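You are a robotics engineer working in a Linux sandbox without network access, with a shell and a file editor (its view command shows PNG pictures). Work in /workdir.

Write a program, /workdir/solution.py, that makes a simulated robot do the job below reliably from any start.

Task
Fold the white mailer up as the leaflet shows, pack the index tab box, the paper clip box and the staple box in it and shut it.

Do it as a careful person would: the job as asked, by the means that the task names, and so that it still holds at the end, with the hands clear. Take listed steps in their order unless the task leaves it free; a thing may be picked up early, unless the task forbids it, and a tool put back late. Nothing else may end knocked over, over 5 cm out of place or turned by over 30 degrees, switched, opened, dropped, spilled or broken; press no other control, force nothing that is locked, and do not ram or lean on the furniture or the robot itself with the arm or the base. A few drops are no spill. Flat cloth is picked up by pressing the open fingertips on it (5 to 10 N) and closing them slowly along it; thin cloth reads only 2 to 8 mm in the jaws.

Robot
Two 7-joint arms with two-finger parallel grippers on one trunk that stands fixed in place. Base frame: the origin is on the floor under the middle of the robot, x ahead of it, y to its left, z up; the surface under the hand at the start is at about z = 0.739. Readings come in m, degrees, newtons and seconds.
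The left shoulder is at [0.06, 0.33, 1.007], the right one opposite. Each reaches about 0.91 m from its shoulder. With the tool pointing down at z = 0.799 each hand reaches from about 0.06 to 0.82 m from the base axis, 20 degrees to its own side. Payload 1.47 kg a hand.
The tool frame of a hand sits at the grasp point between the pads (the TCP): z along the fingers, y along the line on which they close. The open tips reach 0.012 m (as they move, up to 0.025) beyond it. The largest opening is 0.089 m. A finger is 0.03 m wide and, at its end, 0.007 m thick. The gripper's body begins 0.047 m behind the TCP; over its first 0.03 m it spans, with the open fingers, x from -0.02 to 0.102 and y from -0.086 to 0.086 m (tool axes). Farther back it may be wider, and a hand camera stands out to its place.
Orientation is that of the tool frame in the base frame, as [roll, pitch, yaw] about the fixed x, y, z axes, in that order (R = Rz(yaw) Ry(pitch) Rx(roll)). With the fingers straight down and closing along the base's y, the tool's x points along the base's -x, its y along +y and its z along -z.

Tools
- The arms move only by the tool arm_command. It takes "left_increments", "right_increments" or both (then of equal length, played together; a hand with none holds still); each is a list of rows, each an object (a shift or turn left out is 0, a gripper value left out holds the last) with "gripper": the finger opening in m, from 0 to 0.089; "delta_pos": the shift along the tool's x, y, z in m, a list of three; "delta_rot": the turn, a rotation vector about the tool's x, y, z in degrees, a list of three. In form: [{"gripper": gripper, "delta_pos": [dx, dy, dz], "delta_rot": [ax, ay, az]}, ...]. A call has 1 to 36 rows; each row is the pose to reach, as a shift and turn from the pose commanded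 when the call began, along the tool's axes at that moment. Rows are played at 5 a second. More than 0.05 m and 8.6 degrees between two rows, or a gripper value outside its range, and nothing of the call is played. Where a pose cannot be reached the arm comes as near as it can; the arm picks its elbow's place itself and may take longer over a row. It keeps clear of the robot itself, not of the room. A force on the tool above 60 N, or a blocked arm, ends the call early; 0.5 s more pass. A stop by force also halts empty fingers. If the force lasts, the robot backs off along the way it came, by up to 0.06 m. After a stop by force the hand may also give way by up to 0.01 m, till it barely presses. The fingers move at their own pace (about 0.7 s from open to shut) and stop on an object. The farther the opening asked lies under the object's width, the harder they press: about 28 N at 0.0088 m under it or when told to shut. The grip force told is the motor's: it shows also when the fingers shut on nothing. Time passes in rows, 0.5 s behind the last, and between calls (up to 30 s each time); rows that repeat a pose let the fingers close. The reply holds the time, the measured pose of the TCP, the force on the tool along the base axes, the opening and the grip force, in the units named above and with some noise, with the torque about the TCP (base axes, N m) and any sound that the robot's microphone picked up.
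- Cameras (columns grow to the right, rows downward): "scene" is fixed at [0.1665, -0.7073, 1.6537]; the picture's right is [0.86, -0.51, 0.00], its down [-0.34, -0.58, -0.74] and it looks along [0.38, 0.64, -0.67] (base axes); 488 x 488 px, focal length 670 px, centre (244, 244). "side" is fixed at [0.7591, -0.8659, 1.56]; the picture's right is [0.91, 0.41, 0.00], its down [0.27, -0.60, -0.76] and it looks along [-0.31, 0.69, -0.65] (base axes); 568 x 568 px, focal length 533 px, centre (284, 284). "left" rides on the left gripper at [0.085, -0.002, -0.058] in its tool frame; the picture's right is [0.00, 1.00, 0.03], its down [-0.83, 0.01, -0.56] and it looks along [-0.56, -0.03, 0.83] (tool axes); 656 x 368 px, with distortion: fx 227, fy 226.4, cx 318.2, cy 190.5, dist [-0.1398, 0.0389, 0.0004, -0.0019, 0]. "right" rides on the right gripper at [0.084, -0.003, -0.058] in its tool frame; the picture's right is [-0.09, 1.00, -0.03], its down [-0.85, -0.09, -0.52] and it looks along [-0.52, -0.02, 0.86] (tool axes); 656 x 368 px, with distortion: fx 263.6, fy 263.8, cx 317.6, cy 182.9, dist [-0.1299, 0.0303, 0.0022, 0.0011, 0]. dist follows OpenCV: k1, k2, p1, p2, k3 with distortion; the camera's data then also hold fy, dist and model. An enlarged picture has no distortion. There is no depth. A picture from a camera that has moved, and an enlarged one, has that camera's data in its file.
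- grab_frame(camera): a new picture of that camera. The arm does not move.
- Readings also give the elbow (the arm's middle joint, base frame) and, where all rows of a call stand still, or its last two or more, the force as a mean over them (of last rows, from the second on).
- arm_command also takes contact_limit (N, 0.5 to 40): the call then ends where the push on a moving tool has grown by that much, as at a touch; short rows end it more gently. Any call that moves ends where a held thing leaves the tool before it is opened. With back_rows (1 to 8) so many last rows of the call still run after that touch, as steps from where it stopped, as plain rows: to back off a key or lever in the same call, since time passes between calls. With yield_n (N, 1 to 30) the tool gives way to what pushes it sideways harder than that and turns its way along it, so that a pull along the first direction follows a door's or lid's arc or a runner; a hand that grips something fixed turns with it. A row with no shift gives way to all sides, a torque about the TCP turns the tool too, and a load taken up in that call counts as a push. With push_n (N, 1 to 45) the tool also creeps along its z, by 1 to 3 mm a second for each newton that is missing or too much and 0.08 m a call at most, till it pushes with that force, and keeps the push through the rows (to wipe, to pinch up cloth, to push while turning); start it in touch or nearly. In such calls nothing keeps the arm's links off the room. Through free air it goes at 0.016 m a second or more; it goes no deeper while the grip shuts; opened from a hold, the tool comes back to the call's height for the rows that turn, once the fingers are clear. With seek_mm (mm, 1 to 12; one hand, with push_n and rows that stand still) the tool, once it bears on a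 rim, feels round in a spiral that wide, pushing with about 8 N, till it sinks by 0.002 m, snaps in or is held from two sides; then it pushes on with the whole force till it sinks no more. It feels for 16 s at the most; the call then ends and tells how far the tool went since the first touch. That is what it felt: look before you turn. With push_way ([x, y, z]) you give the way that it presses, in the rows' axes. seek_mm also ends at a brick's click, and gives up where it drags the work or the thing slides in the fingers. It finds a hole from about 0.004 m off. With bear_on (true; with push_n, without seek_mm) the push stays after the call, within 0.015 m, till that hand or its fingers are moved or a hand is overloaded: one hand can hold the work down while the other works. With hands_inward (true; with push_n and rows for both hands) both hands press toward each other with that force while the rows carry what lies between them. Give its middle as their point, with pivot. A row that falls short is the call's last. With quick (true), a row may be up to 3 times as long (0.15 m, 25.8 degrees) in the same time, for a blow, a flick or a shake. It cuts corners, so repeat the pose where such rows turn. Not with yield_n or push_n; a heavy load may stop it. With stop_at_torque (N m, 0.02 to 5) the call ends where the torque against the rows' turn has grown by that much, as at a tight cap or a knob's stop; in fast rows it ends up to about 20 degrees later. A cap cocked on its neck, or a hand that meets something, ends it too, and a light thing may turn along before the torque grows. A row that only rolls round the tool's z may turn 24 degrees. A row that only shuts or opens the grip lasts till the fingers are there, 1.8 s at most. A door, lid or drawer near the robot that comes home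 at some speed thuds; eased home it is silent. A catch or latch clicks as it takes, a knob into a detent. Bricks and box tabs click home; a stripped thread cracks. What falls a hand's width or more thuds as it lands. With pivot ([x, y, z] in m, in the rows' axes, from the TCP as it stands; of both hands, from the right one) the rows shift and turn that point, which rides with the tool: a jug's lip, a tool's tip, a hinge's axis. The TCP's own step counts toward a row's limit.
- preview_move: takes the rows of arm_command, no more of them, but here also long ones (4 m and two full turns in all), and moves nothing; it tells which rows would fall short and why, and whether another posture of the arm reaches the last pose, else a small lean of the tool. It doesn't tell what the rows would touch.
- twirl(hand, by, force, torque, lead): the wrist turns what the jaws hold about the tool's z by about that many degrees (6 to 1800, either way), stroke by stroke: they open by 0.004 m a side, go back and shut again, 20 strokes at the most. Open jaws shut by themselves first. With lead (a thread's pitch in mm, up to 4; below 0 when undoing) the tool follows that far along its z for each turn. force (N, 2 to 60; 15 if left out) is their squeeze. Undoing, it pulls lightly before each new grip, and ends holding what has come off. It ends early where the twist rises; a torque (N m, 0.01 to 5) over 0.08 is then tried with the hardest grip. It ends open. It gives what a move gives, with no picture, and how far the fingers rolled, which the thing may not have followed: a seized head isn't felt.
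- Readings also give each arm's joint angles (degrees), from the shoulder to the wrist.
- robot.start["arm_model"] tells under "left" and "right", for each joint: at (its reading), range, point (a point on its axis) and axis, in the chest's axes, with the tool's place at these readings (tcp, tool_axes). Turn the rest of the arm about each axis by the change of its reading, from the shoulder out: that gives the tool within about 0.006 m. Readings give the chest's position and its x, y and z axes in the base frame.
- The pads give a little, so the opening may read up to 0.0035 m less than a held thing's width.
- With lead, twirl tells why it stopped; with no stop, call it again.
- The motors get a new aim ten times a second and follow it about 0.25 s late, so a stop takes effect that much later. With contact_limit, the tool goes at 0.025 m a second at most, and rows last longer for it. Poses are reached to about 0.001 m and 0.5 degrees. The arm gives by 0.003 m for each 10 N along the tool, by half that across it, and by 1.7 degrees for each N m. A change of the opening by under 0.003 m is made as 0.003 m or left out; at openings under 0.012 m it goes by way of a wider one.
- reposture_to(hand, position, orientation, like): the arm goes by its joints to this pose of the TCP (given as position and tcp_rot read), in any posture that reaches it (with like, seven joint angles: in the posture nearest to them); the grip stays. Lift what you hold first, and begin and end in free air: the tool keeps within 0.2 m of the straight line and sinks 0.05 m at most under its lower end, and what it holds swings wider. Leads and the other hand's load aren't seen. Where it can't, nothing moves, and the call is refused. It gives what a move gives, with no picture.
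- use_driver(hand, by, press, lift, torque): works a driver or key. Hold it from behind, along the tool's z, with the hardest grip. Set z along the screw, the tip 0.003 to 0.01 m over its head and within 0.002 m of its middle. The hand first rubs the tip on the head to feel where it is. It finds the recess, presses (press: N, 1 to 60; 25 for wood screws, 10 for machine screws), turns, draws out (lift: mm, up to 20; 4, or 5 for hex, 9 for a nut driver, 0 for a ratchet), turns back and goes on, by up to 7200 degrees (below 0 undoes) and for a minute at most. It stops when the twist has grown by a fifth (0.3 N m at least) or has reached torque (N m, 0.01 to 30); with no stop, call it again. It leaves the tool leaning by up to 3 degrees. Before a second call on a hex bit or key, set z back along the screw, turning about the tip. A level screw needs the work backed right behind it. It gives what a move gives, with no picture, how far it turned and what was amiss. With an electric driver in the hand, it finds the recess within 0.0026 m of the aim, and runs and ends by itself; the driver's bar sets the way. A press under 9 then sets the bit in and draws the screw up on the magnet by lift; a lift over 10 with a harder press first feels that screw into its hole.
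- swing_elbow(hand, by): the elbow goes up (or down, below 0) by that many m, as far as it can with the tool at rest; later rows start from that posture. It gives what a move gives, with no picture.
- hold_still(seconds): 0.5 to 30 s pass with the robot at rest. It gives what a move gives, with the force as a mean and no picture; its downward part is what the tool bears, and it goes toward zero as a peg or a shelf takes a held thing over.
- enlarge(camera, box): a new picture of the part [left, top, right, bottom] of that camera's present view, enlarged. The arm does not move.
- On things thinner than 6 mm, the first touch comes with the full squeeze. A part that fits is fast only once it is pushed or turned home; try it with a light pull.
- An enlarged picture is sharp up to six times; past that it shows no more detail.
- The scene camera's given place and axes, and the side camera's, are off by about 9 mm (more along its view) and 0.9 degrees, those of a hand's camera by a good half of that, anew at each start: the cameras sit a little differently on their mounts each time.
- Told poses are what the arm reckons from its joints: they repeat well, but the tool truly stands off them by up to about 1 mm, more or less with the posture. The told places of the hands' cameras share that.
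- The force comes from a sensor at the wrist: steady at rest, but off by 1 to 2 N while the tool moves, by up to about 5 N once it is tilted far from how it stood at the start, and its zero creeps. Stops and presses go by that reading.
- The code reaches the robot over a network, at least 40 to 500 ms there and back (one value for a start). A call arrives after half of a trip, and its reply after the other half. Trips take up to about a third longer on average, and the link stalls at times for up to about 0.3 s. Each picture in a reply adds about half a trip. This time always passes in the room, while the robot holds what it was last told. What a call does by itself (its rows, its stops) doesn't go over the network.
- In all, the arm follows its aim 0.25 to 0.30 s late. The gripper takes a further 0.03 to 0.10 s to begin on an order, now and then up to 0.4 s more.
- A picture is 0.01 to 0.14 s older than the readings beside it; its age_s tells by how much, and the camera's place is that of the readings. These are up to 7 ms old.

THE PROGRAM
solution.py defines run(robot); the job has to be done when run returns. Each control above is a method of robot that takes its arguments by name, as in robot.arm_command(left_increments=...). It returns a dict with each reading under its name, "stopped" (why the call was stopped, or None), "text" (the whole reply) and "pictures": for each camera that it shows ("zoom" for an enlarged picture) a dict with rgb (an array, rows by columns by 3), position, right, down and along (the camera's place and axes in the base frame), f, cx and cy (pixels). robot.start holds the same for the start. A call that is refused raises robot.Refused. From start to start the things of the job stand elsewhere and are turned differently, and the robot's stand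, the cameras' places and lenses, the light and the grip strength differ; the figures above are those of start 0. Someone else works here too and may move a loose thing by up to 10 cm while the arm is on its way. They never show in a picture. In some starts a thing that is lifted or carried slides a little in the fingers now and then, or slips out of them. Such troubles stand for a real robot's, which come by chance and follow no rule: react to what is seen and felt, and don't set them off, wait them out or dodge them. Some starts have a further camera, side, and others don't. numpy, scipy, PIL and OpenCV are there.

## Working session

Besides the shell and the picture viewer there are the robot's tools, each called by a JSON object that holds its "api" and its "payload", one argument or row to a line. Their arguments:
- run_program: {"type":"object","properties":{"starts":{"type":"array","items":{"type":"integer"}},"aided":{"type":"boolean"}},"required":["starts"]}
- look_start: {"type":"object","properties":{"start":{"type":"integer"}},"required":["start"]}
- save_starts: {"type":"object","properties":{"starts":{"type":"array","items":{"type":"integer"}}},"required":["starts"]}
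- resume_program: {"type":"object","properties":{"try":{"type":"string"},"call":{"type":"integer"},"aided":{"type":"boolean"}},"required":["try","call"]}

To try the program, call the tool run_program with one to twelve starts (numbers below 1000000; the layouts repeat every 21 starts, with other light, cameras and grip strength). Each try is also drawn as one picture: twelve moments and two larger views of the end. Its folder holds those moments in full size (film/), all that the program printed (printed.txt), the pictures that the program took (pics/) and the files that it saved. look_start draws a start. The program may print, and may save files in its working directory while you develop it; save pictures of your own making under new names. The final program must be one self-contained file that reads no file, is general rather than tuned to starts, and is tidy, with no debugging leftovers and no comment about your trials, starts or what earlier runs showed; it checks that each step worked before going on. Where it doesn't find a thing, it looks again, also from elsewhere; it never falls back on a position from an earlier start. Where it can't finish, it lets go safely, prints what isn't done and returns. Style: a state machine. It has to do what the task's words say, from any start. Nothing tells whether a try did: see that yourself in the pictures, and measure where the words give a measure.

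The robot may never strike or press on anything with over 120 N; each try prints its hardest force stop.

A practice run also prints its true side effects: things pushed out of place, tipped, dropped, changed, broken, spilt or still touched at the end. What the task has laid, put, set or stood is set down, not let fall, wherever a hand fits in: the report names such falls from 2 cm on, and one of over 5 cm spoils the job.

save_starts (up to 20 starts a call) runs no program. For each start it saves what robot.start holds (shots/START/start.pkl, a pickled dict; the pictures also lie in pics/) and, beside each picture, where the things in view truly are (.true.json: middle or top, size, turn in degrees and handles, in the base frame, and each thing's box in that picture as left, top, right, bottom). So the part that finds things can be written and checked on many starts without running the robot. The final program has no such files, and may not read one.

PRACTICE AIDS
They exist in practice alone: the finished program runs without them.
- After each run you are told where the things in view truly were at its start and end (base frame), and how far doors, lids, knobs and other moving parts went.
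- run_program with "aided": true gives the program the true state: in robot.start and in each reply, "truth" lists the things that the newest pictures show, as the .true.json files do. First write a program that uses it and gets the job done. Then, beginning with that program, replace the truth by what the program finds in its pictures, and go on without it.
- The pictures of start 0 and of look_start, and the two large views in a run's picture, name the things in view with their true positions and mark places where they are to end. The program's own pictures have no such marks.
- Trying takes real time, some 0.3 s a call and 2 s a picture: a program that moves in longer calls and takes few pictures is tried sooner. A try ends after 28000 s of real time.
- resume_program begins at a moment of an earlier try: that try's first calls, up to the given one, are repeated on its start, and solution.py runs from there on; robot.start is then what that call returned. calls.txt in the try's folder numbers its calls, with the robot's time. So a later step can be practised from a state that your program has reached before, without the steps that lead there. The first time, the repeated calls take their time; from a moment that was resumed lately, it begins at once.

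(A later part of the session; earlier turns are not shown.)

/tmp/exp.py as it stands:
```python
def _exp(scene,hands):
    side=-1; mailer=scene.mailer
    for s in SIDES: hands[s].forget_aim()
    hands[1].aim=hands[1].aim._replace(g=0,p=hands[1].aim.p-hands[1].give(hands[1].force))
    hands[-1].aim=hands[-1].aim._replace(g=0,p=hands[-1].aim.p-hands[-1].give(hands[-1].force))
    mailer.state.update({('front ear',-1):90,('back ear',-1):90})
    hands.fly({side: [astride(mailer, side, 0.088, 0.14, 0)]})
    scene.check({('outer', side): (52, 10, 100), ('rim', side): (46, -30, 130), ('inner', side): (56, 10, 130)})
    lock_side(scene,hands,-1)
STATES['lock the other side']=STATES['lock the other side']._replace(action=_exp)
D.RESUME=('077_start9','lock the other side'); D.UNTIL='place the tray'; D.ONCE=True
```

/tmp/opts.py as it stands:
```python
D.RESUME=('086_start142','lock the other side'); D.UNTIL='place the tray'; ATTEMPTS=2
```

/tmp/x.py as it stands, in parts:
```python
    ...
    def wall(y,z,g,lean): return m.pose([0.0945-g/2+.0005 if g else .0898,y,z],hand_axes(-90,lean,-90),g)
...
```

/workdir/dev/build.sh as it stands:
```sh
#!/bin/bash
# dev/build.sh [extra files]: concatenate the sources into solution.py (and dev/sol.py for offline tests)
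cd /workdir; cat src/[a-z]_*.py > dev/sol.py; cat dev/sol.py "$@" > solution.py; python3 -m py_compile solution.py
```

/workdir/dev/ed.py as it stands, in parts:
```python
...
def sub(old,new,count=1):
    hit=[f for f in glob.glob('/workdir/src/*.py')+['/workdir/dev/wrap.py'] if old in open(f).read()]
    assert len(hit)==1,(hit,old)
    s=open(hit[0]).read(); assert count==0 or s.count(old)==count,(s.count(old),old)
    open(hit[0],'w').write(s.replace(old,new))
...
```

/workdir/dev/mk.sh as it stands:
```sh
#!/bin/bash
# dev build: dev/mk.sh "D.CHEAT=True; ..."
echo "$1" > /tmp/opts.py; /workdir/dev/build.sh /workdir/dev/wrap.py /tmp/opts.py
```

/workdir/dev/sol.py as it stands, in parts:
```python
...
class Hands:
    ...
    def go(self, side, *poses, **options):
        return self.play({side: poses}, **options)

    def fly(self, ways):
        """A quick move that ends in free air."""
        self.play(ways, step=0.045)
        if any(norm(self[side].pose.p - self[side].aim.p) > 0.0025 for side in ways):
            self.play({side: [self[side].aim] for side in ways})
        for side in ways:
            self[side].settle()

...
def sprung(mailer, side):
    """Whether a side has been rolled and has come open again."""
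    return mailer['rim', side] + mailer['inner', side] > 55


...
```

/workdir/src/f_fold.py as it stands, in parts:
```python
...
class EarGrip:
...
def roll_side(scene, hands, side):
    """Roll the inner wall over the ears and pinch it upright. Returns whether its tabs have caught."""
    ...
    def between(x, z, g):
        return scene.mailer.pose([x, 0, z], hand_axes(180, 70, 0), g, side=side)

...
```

```bash
cd /workdir && cat src/g_pack.py src/h_lid.py; cat dev/wrap.py dev/brief.sh dev/sec.sh
```

```text
# ---------------------------------------------------------------- the small boxes

CARRY = 0.035                           # how far a box is lifted on its way over the desk
SPARE, GRIP = 0.022, -0.001             # the opening less a box's width, on the way to it and holding it
PACK_LEAN = 6                           # keeps the wrist off the open lid
CAMERA_BLOCK = ((0.02, -0.025, -0.13), (0.125, 0.025, -0.04))


class Grasp(namedtuple('Grasp', 'side camera lean tilt offset')):
    """A way to take a box: the camera's bearing from its length, the wrist's lean towards the
    camera and its tilt across, and the fingers' offset towards the camera."""

    def width(self, box):
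        return box.size[0 if self.camera % 180 else 1]

    def pose(self, box, spare=0, lift=0):
        turn = rot(UP, self.camera)
        R = turn @ rot(X, self.tilt) @ hand_axes(0, self.lean, 0)
        z = (0.002 if self.tilt else 0.0045) + FINGER[0] * abs(R[2, 0]) + (self.width(box) / 2 + 0.012) * abs(R[2, 1])
        pose = box.pose(turn @ X * self.offset + UP * (z + lift), R, self.width(box))
        return pose._replace(g=min(pose.g + spare, WIDEST))


PACKING_GRASPS = [Grasp(side, camera, PACK_LEAN, 0, 0.012) for side, camera in product(SIDES, (0, 180))]
ALL_GRASPS = [Grasp(side, camera, lean, tilt, offset * np.sign(lean)) for side, camera, lean, tilt, offset in product(
    SIDES, (0, 90, 180, 270), (20, 10, 0, -10, -20, -30, -40, -50, -56), (0, -8, 8), (-0.008, 0.012))]


def best_grasp(scene, hands, box, grasps):
    """The easiest of these grasps that is within reach and clear of the other things, or None."""
    others = [scene.mailer] + [other for other in scene.boxes.values() if other.name != box.name]
    points = np.concatenate([thing.edges()[0] for thing in others])
    points = points[points[:, 2] > scene.mailer['z'] + 0.005]
    costs = {}
    for grasp in grasps:
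        arm, pose = hands[grasp.side], grasp.pose(box, SPARE)
        if not arm.reaches(pose) or grasp.width(box) > 0.076:
            continue
        local = (points - pose.p) @ pose.R
        if not any(((local > low) & (local < high)).all(axis=1).any() for low, high in [*hand_blocks(pose.g), CAMERA_BLOCK]):
            stretch, roll = arm.strain(pose)
            room = scene.plan.read(scene.margin, pose.p + np.array([X * 0.11, Y * 0.08, Y * -0.08]) @ pose.R.T).min()
            costs[grasp] = (abs(grasp.lean) / 30 + abs(grasp.tilt) / 4 + grasp.camera % 180 / 120 + roll / 150
                            + 5 * abs(stretch - 0.3) + 15 * abs(grasp.offset) + 30 * max(0, 0.04 - room))
    return min(costs, key=costs.get, default=None)


def work_zone(scene):
    """For each cell of the plan, its distance from the room that the mailer and the hands need."""
    mailer = scene.mailer
    if mailer['back'] > 45:
        return scene.plan.distance_to([mailer.to_base([(x, y, 0) for x, y in product((-0.2, 0.2), (-0.1, 0.3))])])
    way = way_to_work_place(scene)
    level_hand = way[-1].to_base([(x, y, 0) for x, y in product((-0.33, 0), (-0.05, 0.05))])
    return scene.plan.distance_to([level_hand] + [blank.outline() for blank in way])


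def parking_place(scene, hands, box, grasp):
    """The box on the nearest free patch of desk from where it can be packed later."""
    plan, arm = scene.plan, hands[grasp.side]
    apart = plan.distance_to(other.outline() for other in scene.boxes.values() if other.name != box.name)
    radius = norm(box.size[:2]) / 2
    lack = (np.maximum(radius + 0.048 - work_zone(scene), 0) + np.maximum(radius + 0.055 - apart, 0)
            + np.maximum(radius + 0.03 - scene.margin, 0) * 2)[::2, ::2].ravel()
    places = plan.points[::2, ::2].reshape(-1, 3)
    for place in places[np.argsort(norm(places - box.origin) + 30 * lack)]:
        turn = bearing(place - arm.shoulder) - bearing(box.origin - arm.shoulder)
        parked = box.altered(dict(zip('xyz', place), yaw=box['yaw'] + turn))
        out = min(norm((place - hands[side].shoulder)[:2]) for side in SIDES)
        if 0.3 < out < 0.65 and arm.reaches(grasp.pose(parked)):
            return parked
    raise Failure('there is no room to put the %s aside' % box.name)


def rest(side):
    return Pose(np.array([0.38, side * 0.42, 1.0]), hand_axes(0), 0)


def round_tray(scene, side, point, pose):
    """A pose at the tray's front corner, if the way to or from a point beside the tray calls for it."""
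    x, y, _ = scene.mailer.to_own(point)
    if scene.mailer['back'] < 45 or y < -0.15:
        return []
    return [pose._replace(p=np.r_[scene.mailer.to_base([np.sign(x) * 0.27, -0.16, 0])[:2], pose.p[2]])]


def reach_for(scene, hands, name, grasps):
    """Bring open jaws round a box, and follow it if it is moved. Returns the grasp, or None."""
    def has_stayed():
        found = scene.boxes[name]
        found.state['yaw'] = box['yaw'] + wrap(2 * (found['yaw'] - box['yaw'])) / 2
        return norm(found.to_base(X / 20) - box.to_base(X / 20)) < 0.008

    grasp = None
    for _ in range(7):
        box = scene.boxes[name]
        last, grasp = grasp, grasp and best_grasp(scene, hands, box, [grasp]) or best_grasp(scene, hands, box, grasps)
        if not grasp:
            return None
        side = grasp.side
        if grasp != last:
            scene.rise()
            hands.fly({-side: [rest(-side)]})
            hands.unwind(side, hands[side].drawn_in(grasp.pose(box, SPARE, scene.headroom() - box['z'])))
        hands.fly({side: [grasp.pose(box, SPARE, 0.05)]})
        if not scene.locate_box(name, hands.look(side)):
            scene.rise()
            grasp = None
            if not any(scene.locate_box(name, views) for views in scene.look_round()):
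                raise Failure('the %s is not to be seen' % name)
        elif has_stayed():
            box = scene.boxes[name]
            hands.fly({side: [grasp.pose(box, SPARE, 0.022)]})
            blocked = hands.go(side, grasp.pose(box, SPARE), step=0.005, contact_limit=5)
            if scene.locate_box(name, hands.look(side)) and has_stayed() and not blocked:
                scene.boxes[name] = box.altered(dict(scale=max(box['scale'], scene.boxes[name]['scale'])))
                return grasp
            hands.fly({side: [grasp.pose(box, SPARE, 0.05)]})
    raise Failure('the jaws did not get round the %s' % name)


def pick_up(hands, box, grasp):
    """The jaws close in small steps till they just hold the box, for a firm grip would crush it."""
    arm, felt = hands[grasp.side], []
    for spare in np.arange(0.0033, -0.006, -0.0003):
        hands.go(grasp.side, *(grasp.pose(box, spare + more) for more in (0.004, 0, 0)))
        if felt or arm.squeeze > 0.5:
            felt.append(arm.squeeze > 1.4)
        if arm.squeeze > 1.4 and (len(felt) > 3 or sum(felt) > 1):
            box.state['scale'] *= (arm.aim.g - GRIP) / grasp.width(box)
            return hands.go(grasp.side, grasp.pose(box, GRIP, CARRY), step=0.015, carrying=True)
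    raise Failure('the fingers missed the %s' % box.name)


def set_down(hands, box, grasp):
    """Lower the box till it bears on what is under it, and open the fingers."""
    arm = hands[grasp.side]
    hands.go(grasp.side, grasp.pose(box, GRIP, 0.007), step=0.015, carrying=True)
    hands.go(grasp.side, grasp.pose(box, GRIP, -0.005), step=0.0015, carrying=True, contact_limit=3)
    hands.go(grasp.side, arm.shifted(0, grasp.width(box) + 0.01))


def park(scene, hands, name):
    grasp = reach_for(scene, hands, name, ALL_GRASPS)
    if not grasp:
        raise Failure('the %s is out of reach' % name)
    box = scene.boxes[name]
    parked = parking_place(scene, hands, box, grasp)
    pick_up(hands, box, grasp)
    parked.state['scale'] = box['scale']
    hands.go(grasp.side, grasp.pose(parked, GRIP, CARRY), carrying=True)
    set_down(hands, parked, grasp)
    scene.boxes[name] = parked
    hands.fly({grasp.side: [grasp.pose(parked, 0.01, 0.06)]})
    if not scene.locate_box(name, hands.look(grasp.side)):
        raise Failure('the %s is not where it was put' % name)


def make_room(scene, hands):
    """Move the boxes that lie where the blank or the hands have to go, or too far off to be packed."""
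    for _ in range(6):
        zone = work_zone(scene)
        in_the_way = [box for box in scene.boxes.values() if scene.plan.read(zone, box.outline()).min() < 0.025
                      or not best_grasp(scene, hands, box, PACKING_GRASPS)]
        if not in_the_way:
            return scene.rise()
        park(scene, hands, max(in_the_way, key=lambda box: bool(best_grasp(scene, hands, box, ALL_GRASPS))).name)
    raise Failure('a box stays in the way')


def stack_height(scene):
    return BOARD + sum(box['height'] * box['scale'] for box in scene.packed)


def in_tray(scene, box):
    return (abs(scene.mailer.to_own(box.origin)[:2]) < (0.08, 0.05)).all()


def lies_packed(scene, hands, name, side):
    """Look into the tray: does the box lie there, and leave the wings and the tuck flap their room?"""
    mailer = scene.mailer
    above = partial(mailer.pose, R=hand_axes(-90, PACK_LEAN, -90), g=0.06)
    hands.fly({side: [above([0, -0.03, 0.116])]})
    scene.locate()
    hands.fly({side: [above([0, -0.11, 0.166])]})
    for z in stack_height(scene), BOARD:
        likely = scene.boxes[name].altered(dict(zip('xyz', mailer.to_base(UP * z)), yaw=mailer['yaw'] + 90))
        box = find_box(likely, scene.views, mailer)
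        if sureness(box, scene.views, mailer) > scene.SURE and in_tray(scene, box):
            scene.boxes[name] = box
            x, y, _ = mailer.to_own(box.edges()[0]).T
            return abs(x).max() < 0.075 and y.min() > -0.048
    return False


def lower_into_tray(scene, hands, name, grasp):
    """Stack the held box in the middle of the tray, with its length from front to back."""
    mailer, box, side, floor = scene.mailer, scene.boxes[name], grasp.side, stack_height(scene)
    back = min(0.05 - box.size[0] / 2, 0.006)          # the tuck flap needs a gap at the front

    def at(y, z):
        return box.altered(dict(zip('xyz', mailer.to_base([0, y, z])), yaw=mailer['yaw'] - 90 - grasp.camera))

    if not in_tray(scene, box):
        before_tray = grasp.pose(at(-0.13, CARRY), GRIP)
        hands.go(side, *round_tray(scene, side, box.origin, before_tray), before_tray, grasp.pose(at(-0.12, 0.078), GRIP),
                 carrying=True)
    for _ in range(3):
        hands.go(side, grasp.pose(at(-0.003, 0.078), GRIP), carrying=True)
        seen = at(-0.003, 0.078)
        held = seen.origin
        scene.locate()
        fit(seen, scene.views[SIDES.index(side):][:1], dict(x=0.004, y=0.004), (16, 8, 3), behind=mailer)
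        grasp = grasp._replace(offset=grasp.offset + (seen.origin - held) @ mailer.axes[:, 1])
        hands.go(side, grasp.pose(at(-0.001, 0.074), GRIP), step=0.01, carrying=True)
        if not hands.go(side, grasp.pose(at(0, 0.055), GRIP), grasp.pose(at(back, floor + 0.007), GRIP),
                        step=0.005, carrying=True, contact_limit=8) or hands[side].tip()[2] < mailer['z'] + floor + 0.02:
            set_down(hands, at(back, floor), grasp)
            return hands.fly({side: [grasp.pose(at(y, z), 0.01) for y, z in ((back, floor + 0.02), (-0.005, 0.075))]})
    hands.go(side, *(grasp.pose(at(y, 0.078), GRIP) for y in (0, -0.16)), carrying=True)
    scene.boxes[name] = at(-0.16, 0)
    set_down(hands, scene.boxes[name], grasp)
    raise Failure('it catches on the tray')


def pack(scene, hands, name):
    if name in scene.carried:
        scene.turn_hands({1: scene.mailer.pose([0.2, -0.11, 0], hand_axes(-90))})
        hands.fly({1: [scene.mailer.pose([0, -0.11, 0.166], hand_axes(-90))]})
    if name not in scene.carried or not lies_packed(scene, hands, name, 1):
        grasp = reach_for(scene, hands, name, PACKING_GRASPS)
        if not grasp and not in_tray(scene, scene.boxes[name]):
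            park(scene, hands, name)
            grasp = reach_for(scene, hands, name, PACKING_GRASPS)
        if not grasp:
            raise Failure('it cannot be taken from above')
        pick_up(hands, scene.boxes[name], grasp)
        scene.carried.add(name)
        lower_into_tray(scene, hands, name, grasp)
        if not lies_packed(scene, hands, name, grasp.side):
            raise Failure('it is not seen in its place')
    scene.packed.append(scene.boxes[name])


# ---------------------------------------------------------------- the lid

def on_lid(lid, x, along, under=0):
    """A point by the lid, which leans forward by this angle."""
    return (0, 0.055, 0.067) + rot(X, lid) @ (x, -under, along)


def on_tuck(lid, tuck, x, along, over=0):
    return on_lid(lid, x, 0.1038 + along * cos(tuck) + over * sin(tuck), along * sin(tuck) - over * cos(tuck))


def wing_pose(mailer, side, lid, wing, g, up=0, out=0):
    point = on_lid(lid, 0.0825 + 0.036 * cos(wing) + out, 0.066 + up, 0.036 * sin(wing))
    return mailer.pose(point, rot(X, lid) @ hand_axes(-wing), g, side=side)


def saddle(mailer, lid, tuck, on=0.055, out=0.042, gap=0, x=0.01):
    """Open jaws astride the tuck flap's crease: one fingertip on the lid, the other on the flap."""
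    a, b = on_lid(lid, x, on, -BOARD / 2), on_tuck(lid, tuck, x, out, BOARD / 2)
    R = rot(X, bearing(((b - a)[2], (a - b)[1])) - 90) @ hand_axes(0)
    return mailer.pose((a + b) / 2 - R[:, 2] * gap, R, min(norm(b - a), WIDEST))


def fold_wings(scene, hands):
    """Pinch both wings, turn them in and lead them into the tray with the lid half shut."""
    mailer = scene.mailer

    def both(*keys):
        return {side: [wing_pose(mailer, side, lid, max(wing, mailer['wing', side]), *more) for lid, wing, *more in keys]
                for side in SIDES}

    scene.turn_hands({side: mailer.pose([0.2, -0.08, 0], hand_axes(-90), side=side) for side in SIDES})
    scene.approach(lambda: {side: [scene.ready(side)] for side in SIDES})
    start = mailer['lid'] + mailer['back'] - 90
    if start > 36:
        return
    hands.fly({side: [mailer.pose([0.15, -0.03, 0.19], hand_axes(-60), 0.04, side=side), *way]
               for side, way in both((start, 0, 0.04, 0.045)).items()})
    hands.play(both((start, 0, 0.04, 0.02), (start, 0, 0.04), (start, 0, 0), (start, 0, 0)))
    check_pinch(hands, *SIDES)
    hands.play(both(*((start, wing, 0) for wing in np.linspace(8, 97, 12))))
    hands.play(both(*((lid, 97, 0) for lid in np.linspace(start, 43, 8))))
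    mailer.state.update({'back': 91, 'lid': 42, ('wing', 1): 90, ('wing', -1): 90})


def fold_tuck(scene, hands):
    """Fold the tuck flap with the right hand and pass it to the left. One is on the lid throughout."""
    mailer, lid, start = scene.mailer, 42, max(scene.mailer['tuck'], 0)

    def off_wing(side):
        hands.go(side, *(wing_pose(mailer, side, lid, 92, *key)
                         for key in ((0,), (0.016,), (0.016, 0.035), (0.016, 0.04, 0.08))))

    def pinch(tuck, g, x=0.058):
        return mailer.pose(on_tuck(lid, tuck, x, 0.034), rot(X, lid + tuck) @ hand_axes(180, 90, 0), g, side=-1)
< truncated lines 302-315 >
...t))
    angles = np.linspace(start + 8, 80, 11)
    hands.play({1: [astride_crease(tuck - 8) for tuck in angles], -1: [pinch(tuck, 0) for tuck in angles]})
    hands.go(1, saddle(mailer, lid, 80))
    hands.go(-1, pinch(80, 0.014))
    hands.go(-1, pinch(80, 0.014, 0.1))
    hands.fly({-1: [on_wall(mailer, -1, 0.03, 0.03)._replace(g=0.014)]})
    mailer.state['tuck'] = 72


def tuck_in(scene, hands):
    """Lead the tuck flap in behind the front wall, and the lid on till it stays down."""
    mailer = scene.mailer

    def on_top(lid, gap=0):
        return pad_pose(mailer, on_lid(lid, 0.01, 0.06, -BOARD / 2) + UP * gap, hand_axes(0, 20, -90), Y, 0.07)

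    scene.approach(lambda: {-1: [on_wall(mailer, -1, 0.012, 0.005)]})
    hold_wall(scene, hands, -1, 32)
    for _ in range(4):
        _, y, z = on_tuck(mailer['lid'], mailer['tuck'], 0, 0.06)
        if y > -0.062 and z < 0.06:
            return
        if norm(hands[1].aim.p - saddle(mailer, 42, 80).p) > 0.025:
            hands.fly({1: [saddle(mailer, mailer['lid'], mailer['tuck'], gap=gap) for gap in (0.06, 0.02)]})
        hands.go(1, *(saddle(mailer, *key) for key in ((44, 88), (46, 96), (48, 104), (50, 111))), step=0.012)
        mailer.state.update(lid=48, tuck=110)
        scene.locate()
        hands.go(1, *(saddle(mailer, *key) for key in (
            (50, 111), (54, 112, 0.057), (58, 112, 0.059, 0.04), (62, 111, 0.06, 0.037), (68, 107, 0.06, 0.031))),
            *map(on_top, (72, 77, 82, 86)))
        hands.fly({1: [on_top(86, 0.025), on_top(86, 0.09)]})
        mailer.state.update(lid=80, tuck=98)
        scene.locate(['lid'])
    raise Failure('it stays outside the front wall')


def press_lid(scene, hands):
    mailer = scene.mailer

    def finger(lid, gap, x=0):
        return fingertip(mailer, on_lid(lid, x, 0.085, -BOARD / 2 - gap), rot(X, lid) @ Y, hand_axes(0))

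    hands.fly({1: [finger(mailer['lid'], gap) for gap in (0.05, 0.045, 0.04, 0.02)]})
    hands.go(1, *(finger(lid, -0.002) for lid in np.linspace(min(mailer['lid'], 85), 90, 6)))
    hands.go(1, finger(90, -0.009), step=0.002)
    hands.go(1, finger(90, 0), finger(90, 0.05, 0.05))
    hands.lift_off(-1)
    hands.fly({side: [scene.ready(side)] for side in SIDES})
    mailer.state.update(tuck=90)
    scene.check({'lid': (90, 85, 100)})


# ================= DEV WRAPPER (never in the final program)
import pickle, traceback, time, glob, sys
class D: un=[]; T={}; was={}; n=0; f=None; seen=[]; t=0; looks=[]; state=''; scene=None; CHEAT=False; FINE=(); RESUME=None; UNTIL=None; ONCE=False
def log(*a): print(*a,file=D.f,flush=True)
def fmt(v,k=1): return ' '.join('%.*f'%(k,x) for x in v)
TN={'front wall':'front','back wall':'back','lid':'lid','tuck flap':'tuck'}
for _s,_k in((1,'right '),(-1,'left ')): TN.update({_k+a:(b,_s) for a,b in(('front ear','front ear'),('back ear','back ear'),('outer wall','outer'),('wall top','rim'),('inner wall','inner'),('lid wing','wing'))})
def short(k): return k if isinstance(k,str) else ''.join(w[0] for w in k[0].split())+'+-'[k[1]<0]
def true_state():
    t=D.T.get('white mailer')
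    if not t: return {}
    return dict(x=t['centre'][0],y=t['centre'][1],yaw=t['yaw'],**{}) | {TN[k]:v['now'] for k,v in D.T.items() if k in TN}
class Spy:
    def __init__(s,r): s.r=r; s.start=r.start; s.Refused=r.Refused; s.note(r.start)
    def note(s,r):
        D.t=r.get('time',D.t); D.seen=[]
        for t in r.get('truth',[]): k=t['name'].replace('white mailer ',''); D.T[k]=t; D.seen.append(k)
    def __getattr__(s,name):
        def call(**kw):
            try: r=getattr(s.r,name)(**kw)
            except s.Refused as e: log('  REFUSED',name,str(e)[:150]); raise
            D.n+=1; s.note(r)
            if name=='grab_frame': return r
            fr=[f for f in traceback.extract_stack() if f.name not in('call','command','play','go','fly','take')][-1]
            msg='#%d t=%.0f %s'%(D.n,D.t,fr.name); m=D.scene and D.scene.mailer
            for h in('left','right'):
                if h+'_increments' in kw or kw.get('hand')==h:
                    R=Rotation.from_euler('xyz',r[h+'_tcp_rot'],degrees=True).as_matrix(); tip=np.array(r[h+'_position'])+(D.scene.hands[1 if h=='left' else -1].errors[6:] if D.scene else 0)+R[:,2]*tip_length(r[h+'_opening']); F=np.array(r[h+'_ft_force'])
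                    msg+=' %s(%s) F(%s)'%(h[0].upper(),fmt((m.to_own(tip) if m else tip)*1000),fmt(F@m.axes if m else F,0))+(' o%.1f'%(r[h+'_opening']*1000)+('/%.0f'%r[h+'_grasp_force'] if r[h+'_grasp_force']>.5 else '') if r[h+'_opening']>.0004 else '')
            ex=' '.join(l for l in r['text'].split('\n') if not l.startswith(('left_','right_','chest','time','left joints','right joints','stops so far')))
            for u,v in(('the force on the tool changed by as much as was asked','TOUCH'),("; the commanded pose now lies on the row's line, as far along as the tool got",''),('hand out of reach, approached as far as the arm can','SHORT'),(' (1 is at the shoulder)',''),('; the commanded pose is now the measured one','')): ex=ex.replace(u,v)
            ch=[]
            for k,v in true_state().items():
                if abs(v-D.was.get(k,0))>(.0015 if k in('x','y') else 1.5): D.was[k]=v; ch.append('%s=%.0f'%(short(k),v*1000 if k in('x','y') else v))
            for k in BOX_SIZES:
                if k in D.T and norm(np.subtract(D.T[k]['centre'],D.was.get(k,0)))>.0015: D.was[k]=D.T[k]['centre']; ch.append('%s(%s y%d t%d)'%(k[:3],fmt(np.array(D.was[k])*1000,0),D.T[k]['yaw'],D.T[k]['tilt']))
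            if fr.name in D.FINE: ch=['%s=%.1f'%(short(TN[k]),D.T[k]['now']) for k in D.seen if k in TN and short(TN[k])[0] not in 'wlt']
            log(msg,ex[:160],'|',*ch)
            return r
        return call
def _wrap():
    look,locate,check,locate_box=Hands.look,Scene.locate,Scene.check,Scene.locate_box
    def look2(s,*sides):
        V=look(s,*sides); m=D.scene.mailer
        D.looks.append(dict(n=D.n,state=D.state,views=[(v.picture,v.errors.copy(),[tuple(h) for h in v.hands]) for v in V],prior=m and dict(m.state),true=true_state(),T=dict(D.T),fresh=[TN[k] for k in D.seen if k in TN],unsure=D.un,locked=m and set(m.locked),boxes={k:dict(b.state) for k,b in D.scene.boxes.items()}))
        return V
    def diff(s):
        t=true_state(); m=s.mailer
        if not t: return fmt([m['x']*1000,m['y']*1000,m['yaw']])+' '+' '.join('%s=%.0f'%(short(k),m[k]) for k in PANELS if abs(m[k]-D.was.get(k,0))>3 and not D.was.update({k:m[k]}))
        return 'err(%s) '%fmt([(m['x']-t['x'])*1000,(m['y']-t['y'])*1000,wrap(m['yaw']-t['yaw'])])+' '.join('%s=%.0f/%.0f'%(short(k),m[k],t[k]) for k in PANELS if k in t and abs(m[k]-t[k])>4)
    def cheat(s):
        t=true_state(); m=s.mailer
        if D.CHEAT: m.state.update({k:v for k,v in t.items() if abs(wrap(m[k]-v))>(.003 if k in('x','y') else 2 if k=='yaw' else 8)})
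    def locate2(s,*a,**k):
        D.un=list(a[0]) if a else []
        try: r=locate(s,*a,**k)
        except Failure:
            log('  LOOK%d FAILED'%(len(D.looks)-1))
            if not D.CHEAT: raise
            r=0
        log('  look%d %.2f'%(len(D.looks)-1,agreement(s.mailer,s.views)),diff(s)); cheat(s); return r
    def check2(s,folds,*a,**k):
        try: check(s,folds,*a,**k)
        except Failure as e:
            log('  CHECK FAILED',e)
            if not D.CHEAT: raise
        log('  check',*['%s=%.0f/%.0f'%(short(k),s.mailer[k],true_state().get(k,0)) for k in folds]); cheat(s)
        if D.CHEAT and any(not v[1]-5<=s.mailer[k]<=v[2]+5 for k,v in folds.items()): raise Failure('truly out of range')
    def box2(s,name,views):
        r=locate_box(s,name,views); b=s.boxes[name]; t=D.T.get(name)
        log('  box%d'%(len(D.looks)-1),name[:5],r,'%.2f'%sureness(b,views,s.mailer),fmt(b.origin*1000,0),t and 'err(%s) %.1f size %s'%(fmt((b.origin-t['centre'])[:2]*1000),wrap(2*(b['yaw']-t['yaw']))/2,fmt((b.size-t['size'])*1000))); return r
    Hands.look,Scene.locate,Scene.check,Scene.locate_box=look2,locate2,check2,box2
    def spy(name,action):
        def act(scene,hands):
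            D.scene=scene; D.state=name
            if D.RESUME:
                if name!=D.RESUME[1]: return
                S=pickle.load(open('/workdir/runs/%s/state_%s.pkl'%(D.RESUME[0],name),'rb')); D.RESUME=None; D.n=S['n']
                scene.mailer=Mailer(0,0,0,0).altered(S['mailer']); scene.mailer.locked=S.get('locked',{'base'}); scene.boxes={k:SmallBox(k,0,0,0,0).altered(v) for k,v in S['boxes'].items()}; scene.packed=[scene.boxes[k] for k in S['packed']]
                scene.plan=Plan(scene.mailer['z'],0.005); scene.margin=S['margin']
                for side,(mount,aim,on) in S['arms'].items(): hands[side].errors[:len(mount)]=mount; hands[side].aim=Pose(*aim); hands[side].bearing_on=on
            log('==',name,'call',D.n,'t=%.0f'%D.t,*([fmt(a.errors*np.repeat([1e3,1,1e3],3))+' |' for a in hands.arms.values()] if name in('calibrate','lift the front wall') else []))
            if scene.mailer and not glob.glob('state_%s.pkl'%name): pickle.dump(dict(n=D.n,mailer=scene.mailer.state,locked=scene.mailer.locked,boxes={k:b.state for k,b in scene.boxes.items()},packed=[b.name for b in scene.packed],margin=scene.margin,arms={s:(hands[s].errors,tuple(hands[s].aim),hands[s].bearing_on) for s in SIDES}),open('state_%s.pkl'%name,'wb'))
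            if name==D.UNTIL: raise KeyboardInterrupt
            try: return action(scene,hands)
            except Failure as e:
                log('!! FAILURE',name,':',e)
                if D.ONCE: raise KeyboardInterrupt
                raise
        return act
    for k,v in STATES.items(): STATES[k]=v._replace(action=spy(k,v.action))
_run=run
def run(robot):
    D.f=open('log.txt','w'); _wrap(); t0=time.time()
    try: _run(Spy(robot)); log('== END')
    except KeyboardInterrupt: pass
    except Failure: pass
    except Exception: log('!! CRASH',traceback.format_exc()[-900:])
    finally:
        log('== time %.0f real %.0f cpu %.0f'%(D.t,time.time()-t0,time.process_time()))
        for L in D.looks: L['views']=[({**p,'rgb':cv2.imencode('.png',p['rgb'])[1]},m,h) for p,m,h in L['views']]
        pickle.dump(D.looks,open('looks.pkl','wb'))
#!/bin/bash
# dev/brief.sh RUNNUMBER : one-glance result of each start
for d in /workdir/runs/$1_start*; do echo "--- $(basename $d): $(grep '^== ' $d/log.txt | tail -2 | tr '\n' ' ' | cut -c1-110)"; grep -E '^!!|REFUSED|SHORT|crack|thud|Error' $d/log.txt | cut -c1-${2:-150} | head -${3:-8}; done
#!/bin/bash
# sec.sh RUN[_startN] state-pattern [width]: the log of the matching states
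cd /workdir; for d in $(ls -d runs/$1 runs/$1_* 2>/dev/null); do echo "--- $d"; awk -v p="$2" '/^== /{on=($0~p)} on' $d/log.txt | sed -E 's/ +/ /g; s/ t=[0-9]+//; s/ \|$//' | cut -c1-${3:-190}; done
```

```bash
cd /workdir && cat > /tmp/e.py <<'EOF'
from ed import *
between("def fold_rim(scene, hands, side):", "def roll_side(", '''def gather_side(scene, hands, side):
    """Push a side that has come open upright again with open jaws."""
    at = partial(at_side, scene.mailer, side)
    hands.fly({side: [at(0.17, 0.15, 42, 0.066), at(0.18, 0.068, 42, 0.066)]})
    hands.go(side, at(0.11, 0.068, 42, 0.066), at(0.075, 0.078, 42, 0.066), at(0.047, 0.09, 42, 0.066),
             at(0.04, 0.07, 24, 0.06), step=0.012)


def fold_rim(scene, hands, side):
    """Fold the first of the two creases on top, which takes a push close to it, and open the jaws over it."""
    at = partial(round_hinge, scene.mailer, side, 0.067)
    hands.go(side, at(100, 0.017), at(116, 0.018), at(132, 0.018), at(148, 0.019))
    hands.go(side, at(164, 0.02), at(180, 0.021, 32), at(200, 0.024, 20))
    hands.go(side, at(193, 0.032, 0), *(at(185, 0.039, -22, g) for g in np.linspace(0, 0.076, 7)), at(185, 0.039, 12, 0.076))


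''')
EOF
cat dev/ed.py; dev/py /tmp/e.py; grep -n "def roll_side" -B4 src/f_fold.py
```

```text
import glob
def sub(old,new,count=1):
    hit=[f for f in glob.glob('/workdir/src/*.py')+['/workdir/dev/wrap.py'] if old in open(f).read()]
    assert len(hit)==1,(hit,old)
    s=open(hit[0]).read(); assert count==0 or s.count(old)==count,(s.count(old),old)
    open(hit[0],'w').write(s.replace(old,new))
def between(a,b,new):
    """Replace from the start of a up to the start of b (None: end of file)."""
    hit=[f for f in glob.glob('/workdir/src/*.py') if a in open(f).read()]
    assert len(hit)==1,(hit,a)
    s=open(hit[0]).read(); assert s.count(a)==1,a; i=s.index(a); j=s.index(b,i+1) if b else len(s)
    open(hit[0],'w').write(s[:i]+new+s[j:])
388-    hands.go(side, at(164, 0.02), at(180, 0.021, 32), at(200, 0.024, 20))
389-    hands.go(side, at(193, 0.032, 0), *(at(185, 0.039, -22, g) for g in np.linspace(0, 0.076, 7)), at(185, 0.039, 12, 0.076))
390-
391-
392:def roll_side(scene, hands, side):
```

```bash
cd /workdir && cat > /tmp/e.py <<'EOF'
from ed import *
sub('''which takes a push close to it, and open the jaws over it."""
    at = partial(round_hinge''','''which takes a push close to it, and open the jaws over it.

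    Returns whether the outer finger has come down behind the wall."""
    at = partial(round_hinge''')
sub('''at(185, 0.039, 12, 0.076))
''','''at(185, 0.039, 12, 0.076))
    return hands[side].squeeze < 4
''')
sub('''    for _ in range(3):
        hands.heard = ''
        steady()
        if fold_rim(scene, hands, side) and roll_side(scene, hands, side) or 'click' in hands.heard:
''','''    for attempt in range(3):
        hands.heard = ''
        steady()
        loose = attempt or sprung(mailer, side)
        if loose:
            gather_side(scene, hands, side)
        if (loose or fold_rim(scene, hands, side)) and roll_side(scene, hands, side) or 'click' in hands.heard:
''')
EOF
dev/py /tmp/e.py; dev/build.sh dev/wrap.py /tmp/exp.py; ls runs | tail -5; sed -n 1,12p runs/089*/log.txt | cut -c1-200
```

```text
086_start144
087_start107
088_start142
089_start142
090_start9
== lock the other side call 332 t=564
#333 t=566 _exp R(-88.9 -11.6 139.2) F(-0 -0 -0) o76.3  | x=533 y=-8 yaw=87 r+=94 i-=20 fe-=94 o+=90 fe+=90 i+=86 be-=93 o-=31 r-=58 be+=90 lid=8 ind(701 -241 754 y-55 t0) pap(611 381 754 y58 t0) sta(
  look0 0.76 err(0.3 0.9 0.0) be-=99/93 o-=41/31 r-=22/58 i-=56/20
  check o-=41/31 r-=22/58 i-=56/20
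#336 t=570 fold_rim R(-200.3 -13.5 52.6) F(0 -1 0)  | o-=40 front=88
#337 t=573 fold_rim R(-96.8 -18.7 62.7) F(-13 0 4)  | x=535 y=-6 i-=15 fe-=98 be-=98 o-=91 r-=43
#338 t=574 fold_rim R(-87.0 -21.9 62.0) F(-23 -1 6)  | x=538 y=3 fe-=114 be-=114 r-=49
#339 t=578 fold_rim R(-91.4 -14.2 56.8) F(1 -1 1) o76.3/1  | x=531 y=-8 i-=33 fe-=90 be-=93 o-=74 r-=78
#340 t=580 roll_side R(-83.8 -16.8 24.4) F(-2 -1 6) o25.1/6  | i-=60 fe-=91 o-=90 r-=99
#341 t=581 roll_side R(-79.7 -12.3 8.3) F(0 0 1) o34.1  | be-=90
#342 t=583 roll_side R(-92.0 -12.0 9.2) F(-3 3 3) o9.6/15  | i-=109 fe-=90 r-=71
#343 t=584 roll_side R(-90.1 -12.8 8.5) F(-0 0 0) o13.6/1  | i-=100 r-=79
```

{"api": "resume_program", "payload": {
  "try": "077_start9",
  "call": 285,
  "aided": true
}}

```text
start 9: the program ran to its end; ended at 501 s after 15 calls; force stops 0; side effects: starter box right side is still touched; starter box right inner is still touched; picture: runs/091_start9/film.png
truly, at the start (base frame, m): white mailer middle [0.578, -0.143, 0.743], turned 47.0 degrees; index tab box middle [0.784, -0.352, 0.749], turned -36.0 degrees; white mailer inside top [0.575, -0.141, 0.744], turned 47.0 degrees; paper clip box middle [0.814, -0.194, 0.75], turned 1.0 degrees; staple box middle [0.688, 0.257, 0.749], turned 69.0 degrees; white mailer right lid wing middle [0.525, 0.051, 0.743], turned to 0.0 degrees (shut 90.0, open 0.0); white mailer tuck flap middle [0.394, 0.03, 0.743], turned to -0.0 degrees (shut 90.0, open 0.0); white mailer lid middle [0.453, -0.026, 0.743], turned to -0.0 degrees (shut 90.0, open 0.0); white mailer left wall top middle [0.467, -0.261, 0.743], turned to 0.0 degrees (shut 90.0, open 0.0); white mailer left outer wall middle [0.492, -0.235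, 0.743], turned to -0.0 degrees (shut 90.0, open 0.0); white mailer right back ear middle [0.594, -0.002, 0.743], turned to 0.0 degrees (shut 90.0, open 0.0); white mailer left inner wall middle [0.443, -0.287, 0.743], turned to 0.0 degrees (shut 90.0, open 0.0); white mailer left back ear middle [0.438, -0.168, 0.743], turned to 0.0 degrees (shut 90.0, open 0.0); white mailer back wall middle [0.515, -0.084, 0.743], turned to -0.0 degrees (shut 90.0, open 0.0); white mailer left front ear middle [0.562, -0.285, 0.743], turned to -0.0 degrees (shut 90.0, open 0.0); white mailer left lid wing middle [0.38, -0.103, 0.743], turned to 0.0 degrees (shut 90.0, open 0.0)
truly, at the end (base frame, m): white mailer middle [0.576, -0.029, 0.743], turned 86.0 degrees; index tab box middle [0.784, -0.352, 0.749], turned -36.0 degrees; white mailer inside top [0.572, -0.029, 0.744], turned 86.0 degrees; staple box middle [0.688, 0.257, 0.749], turned 69.0 degrees; white mailer right wall top middle [0.582, 0.061, 0.807], turned to 94.8 degrees (shut 90.0, open 0.0); white mailer right outer wall middle [0.582, 0.064, 0.775], turned to 89.7 degrees (shut 90.0, open 0.0); white mailer right inner wall middle [0.581, 0.057, 0.775], turned to 85.6 degrees (shut 90.0, open 0.0); white mailer right front ear middle [0.612, 0.059, 0.774], turned to 89.5 degrees (shut 90.0, open 0.0); white mailer left wall top middle [0.57, -0.119, 0.807], turned to 93.8 degrees (shut 90.0, open 0.0); white mailer left lid wing middle [0.516, -0.132, 0.86], turned to 0.0 degrees (shut 90.0, open 0.0); white mailer left inner wall middle [0.571, -0.116, 0.775], turned to 85.5 degrees (shut 90.0, open 0.0); white mailer left outer wall middle [0.57, -0.123, 0.775], turned to 89.6 degrees (shut 90.0, open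 0.0); white mailer left front ear middle [0.601, -0.121, 0.774], turned to 89.5 degrees (shut 90.0, open 0.0); white mailer left back ear middle [0.54, -0.117, 0.774], turned to 89.5 degrees (shut 90.0, open 0.0); white mailer right lid wing middle [0.53, 0.08, 0.86], turned to 1.4 degrees (shut 90.0, open 0.0); white mailer front wall middle [0.63, -0.033, 0.775], turned to 89.2 degrees (shut 90.0, open 0.0)
truly, parts that move: white mailer right lid wing turns from 90 (shut) to 0 (open) degrees: 0 at the start, 0 to 1.4 on the way, 1.4 at the end; white mailer tuck flap turns from 90 (shut) to 0 (open) degrees: -0 at the start, -0 to -0 on the way, 0 at the end; white mailer lid turns from 90 (shut) to 0 (open) degrees: -0 at the start, -0 to 2.5 on the way, 2.5 at the end; white mailer left wall top turns from 90 (shut) to 0 (open) degrees: 0 at the start, 0 to 94.8 on the way, 93.8 at the end; white mailer left outer wall turns from 90 (shut) to 0 (open) degrees: -0 at the start, -0 to 90.4 on the way, 89.6 at the end; white mailer right back ear turns from 90 (shut) to 0 (open) degrees: 0 at the start, 0 to 89.5 on the way, 89.5 at the end; white mailer left inner wall turns from 90 (shut) to 0 (open) degrees: 0 at the start, 0 to 109.3 on the way, 85.5 at the end; white mailer left back ear turns from 90 (shut) to 0 (open) degrees: 0 at the start, 0 to 94.8 on the way, 89.5 at the end
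```

```bash
cd /workdir && cut -c1-200 runs/091*/log.txt; dev/mk.sh "ATTEMPTS=3"
```

```text
== lock the other side call 234 t=471
#235 t=473 _exp R(-88.0 -12.5 139.4) F(0 0 0)  | x=576 y=-29 yaw=87 r+=95 o+=90 i+=86 fe+=90 i-=53 be+=90 r-=56 fe-=93 o-=41 be-=95 front=88 back=88 lid=2 ind(784 -352 749 y-36 t0) sta(688 257 749 y69
  look0 0.81 err(1.2 -0.1 -0.5) r-=48/56 i-=58/53
  check o-=41/41 r-=48/56 i-=58/53
#238 t=478 gather_side R(-204.7 -13.7 45.0) F(-0 0 -0) o65.5  | r-=53 pap(691 -440 750 y-19 t0)
#239 t=482 gather_side R(-67.8 -14.5 57.9) F(-2 -0 -1) o60.5/1  | o-=90
#240 t=484 roll_side R(-82.5 -15.5 23.5) F(-1 -1 4) o25.5/1  | i-=78 r-=82
#241 t=486 roll_side R(-80.3 -11.5 8.7) F(1 0 0) o33.6/1  | fe-=89 o-=89 be-=89
#242 t=488 roll_side R(-91.1 -12.3 8.7) F(-1 -1 1) o9.2/21  | i-=109 r-=71
#243 t=489 roll_side R(-90.7 -12.5 9.3) F(0 -0 0) o13.1  | i-=102 r-=77
#244 t=492 roll_side R(-82.8 -12.1 82.5) F(0 -0 0) o50.4  |
  look1 0.77 err(0.7 -0.1 -0.5) 
#247 t=496 lock_side R(-88.5 -12.2 71.8) F(0 -0 1)  |
#248 t=499 lock_side R(-87.9 -11.4 67.0) F(1 1 30) heard: click, click | i-=86 r-=95
#249 t=500 lock_side R(-88.2 -11.8 84.8) F(0 -0 1)  |
== place the tray call 249 t=500
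== time 500 real 59 cpu 5
```

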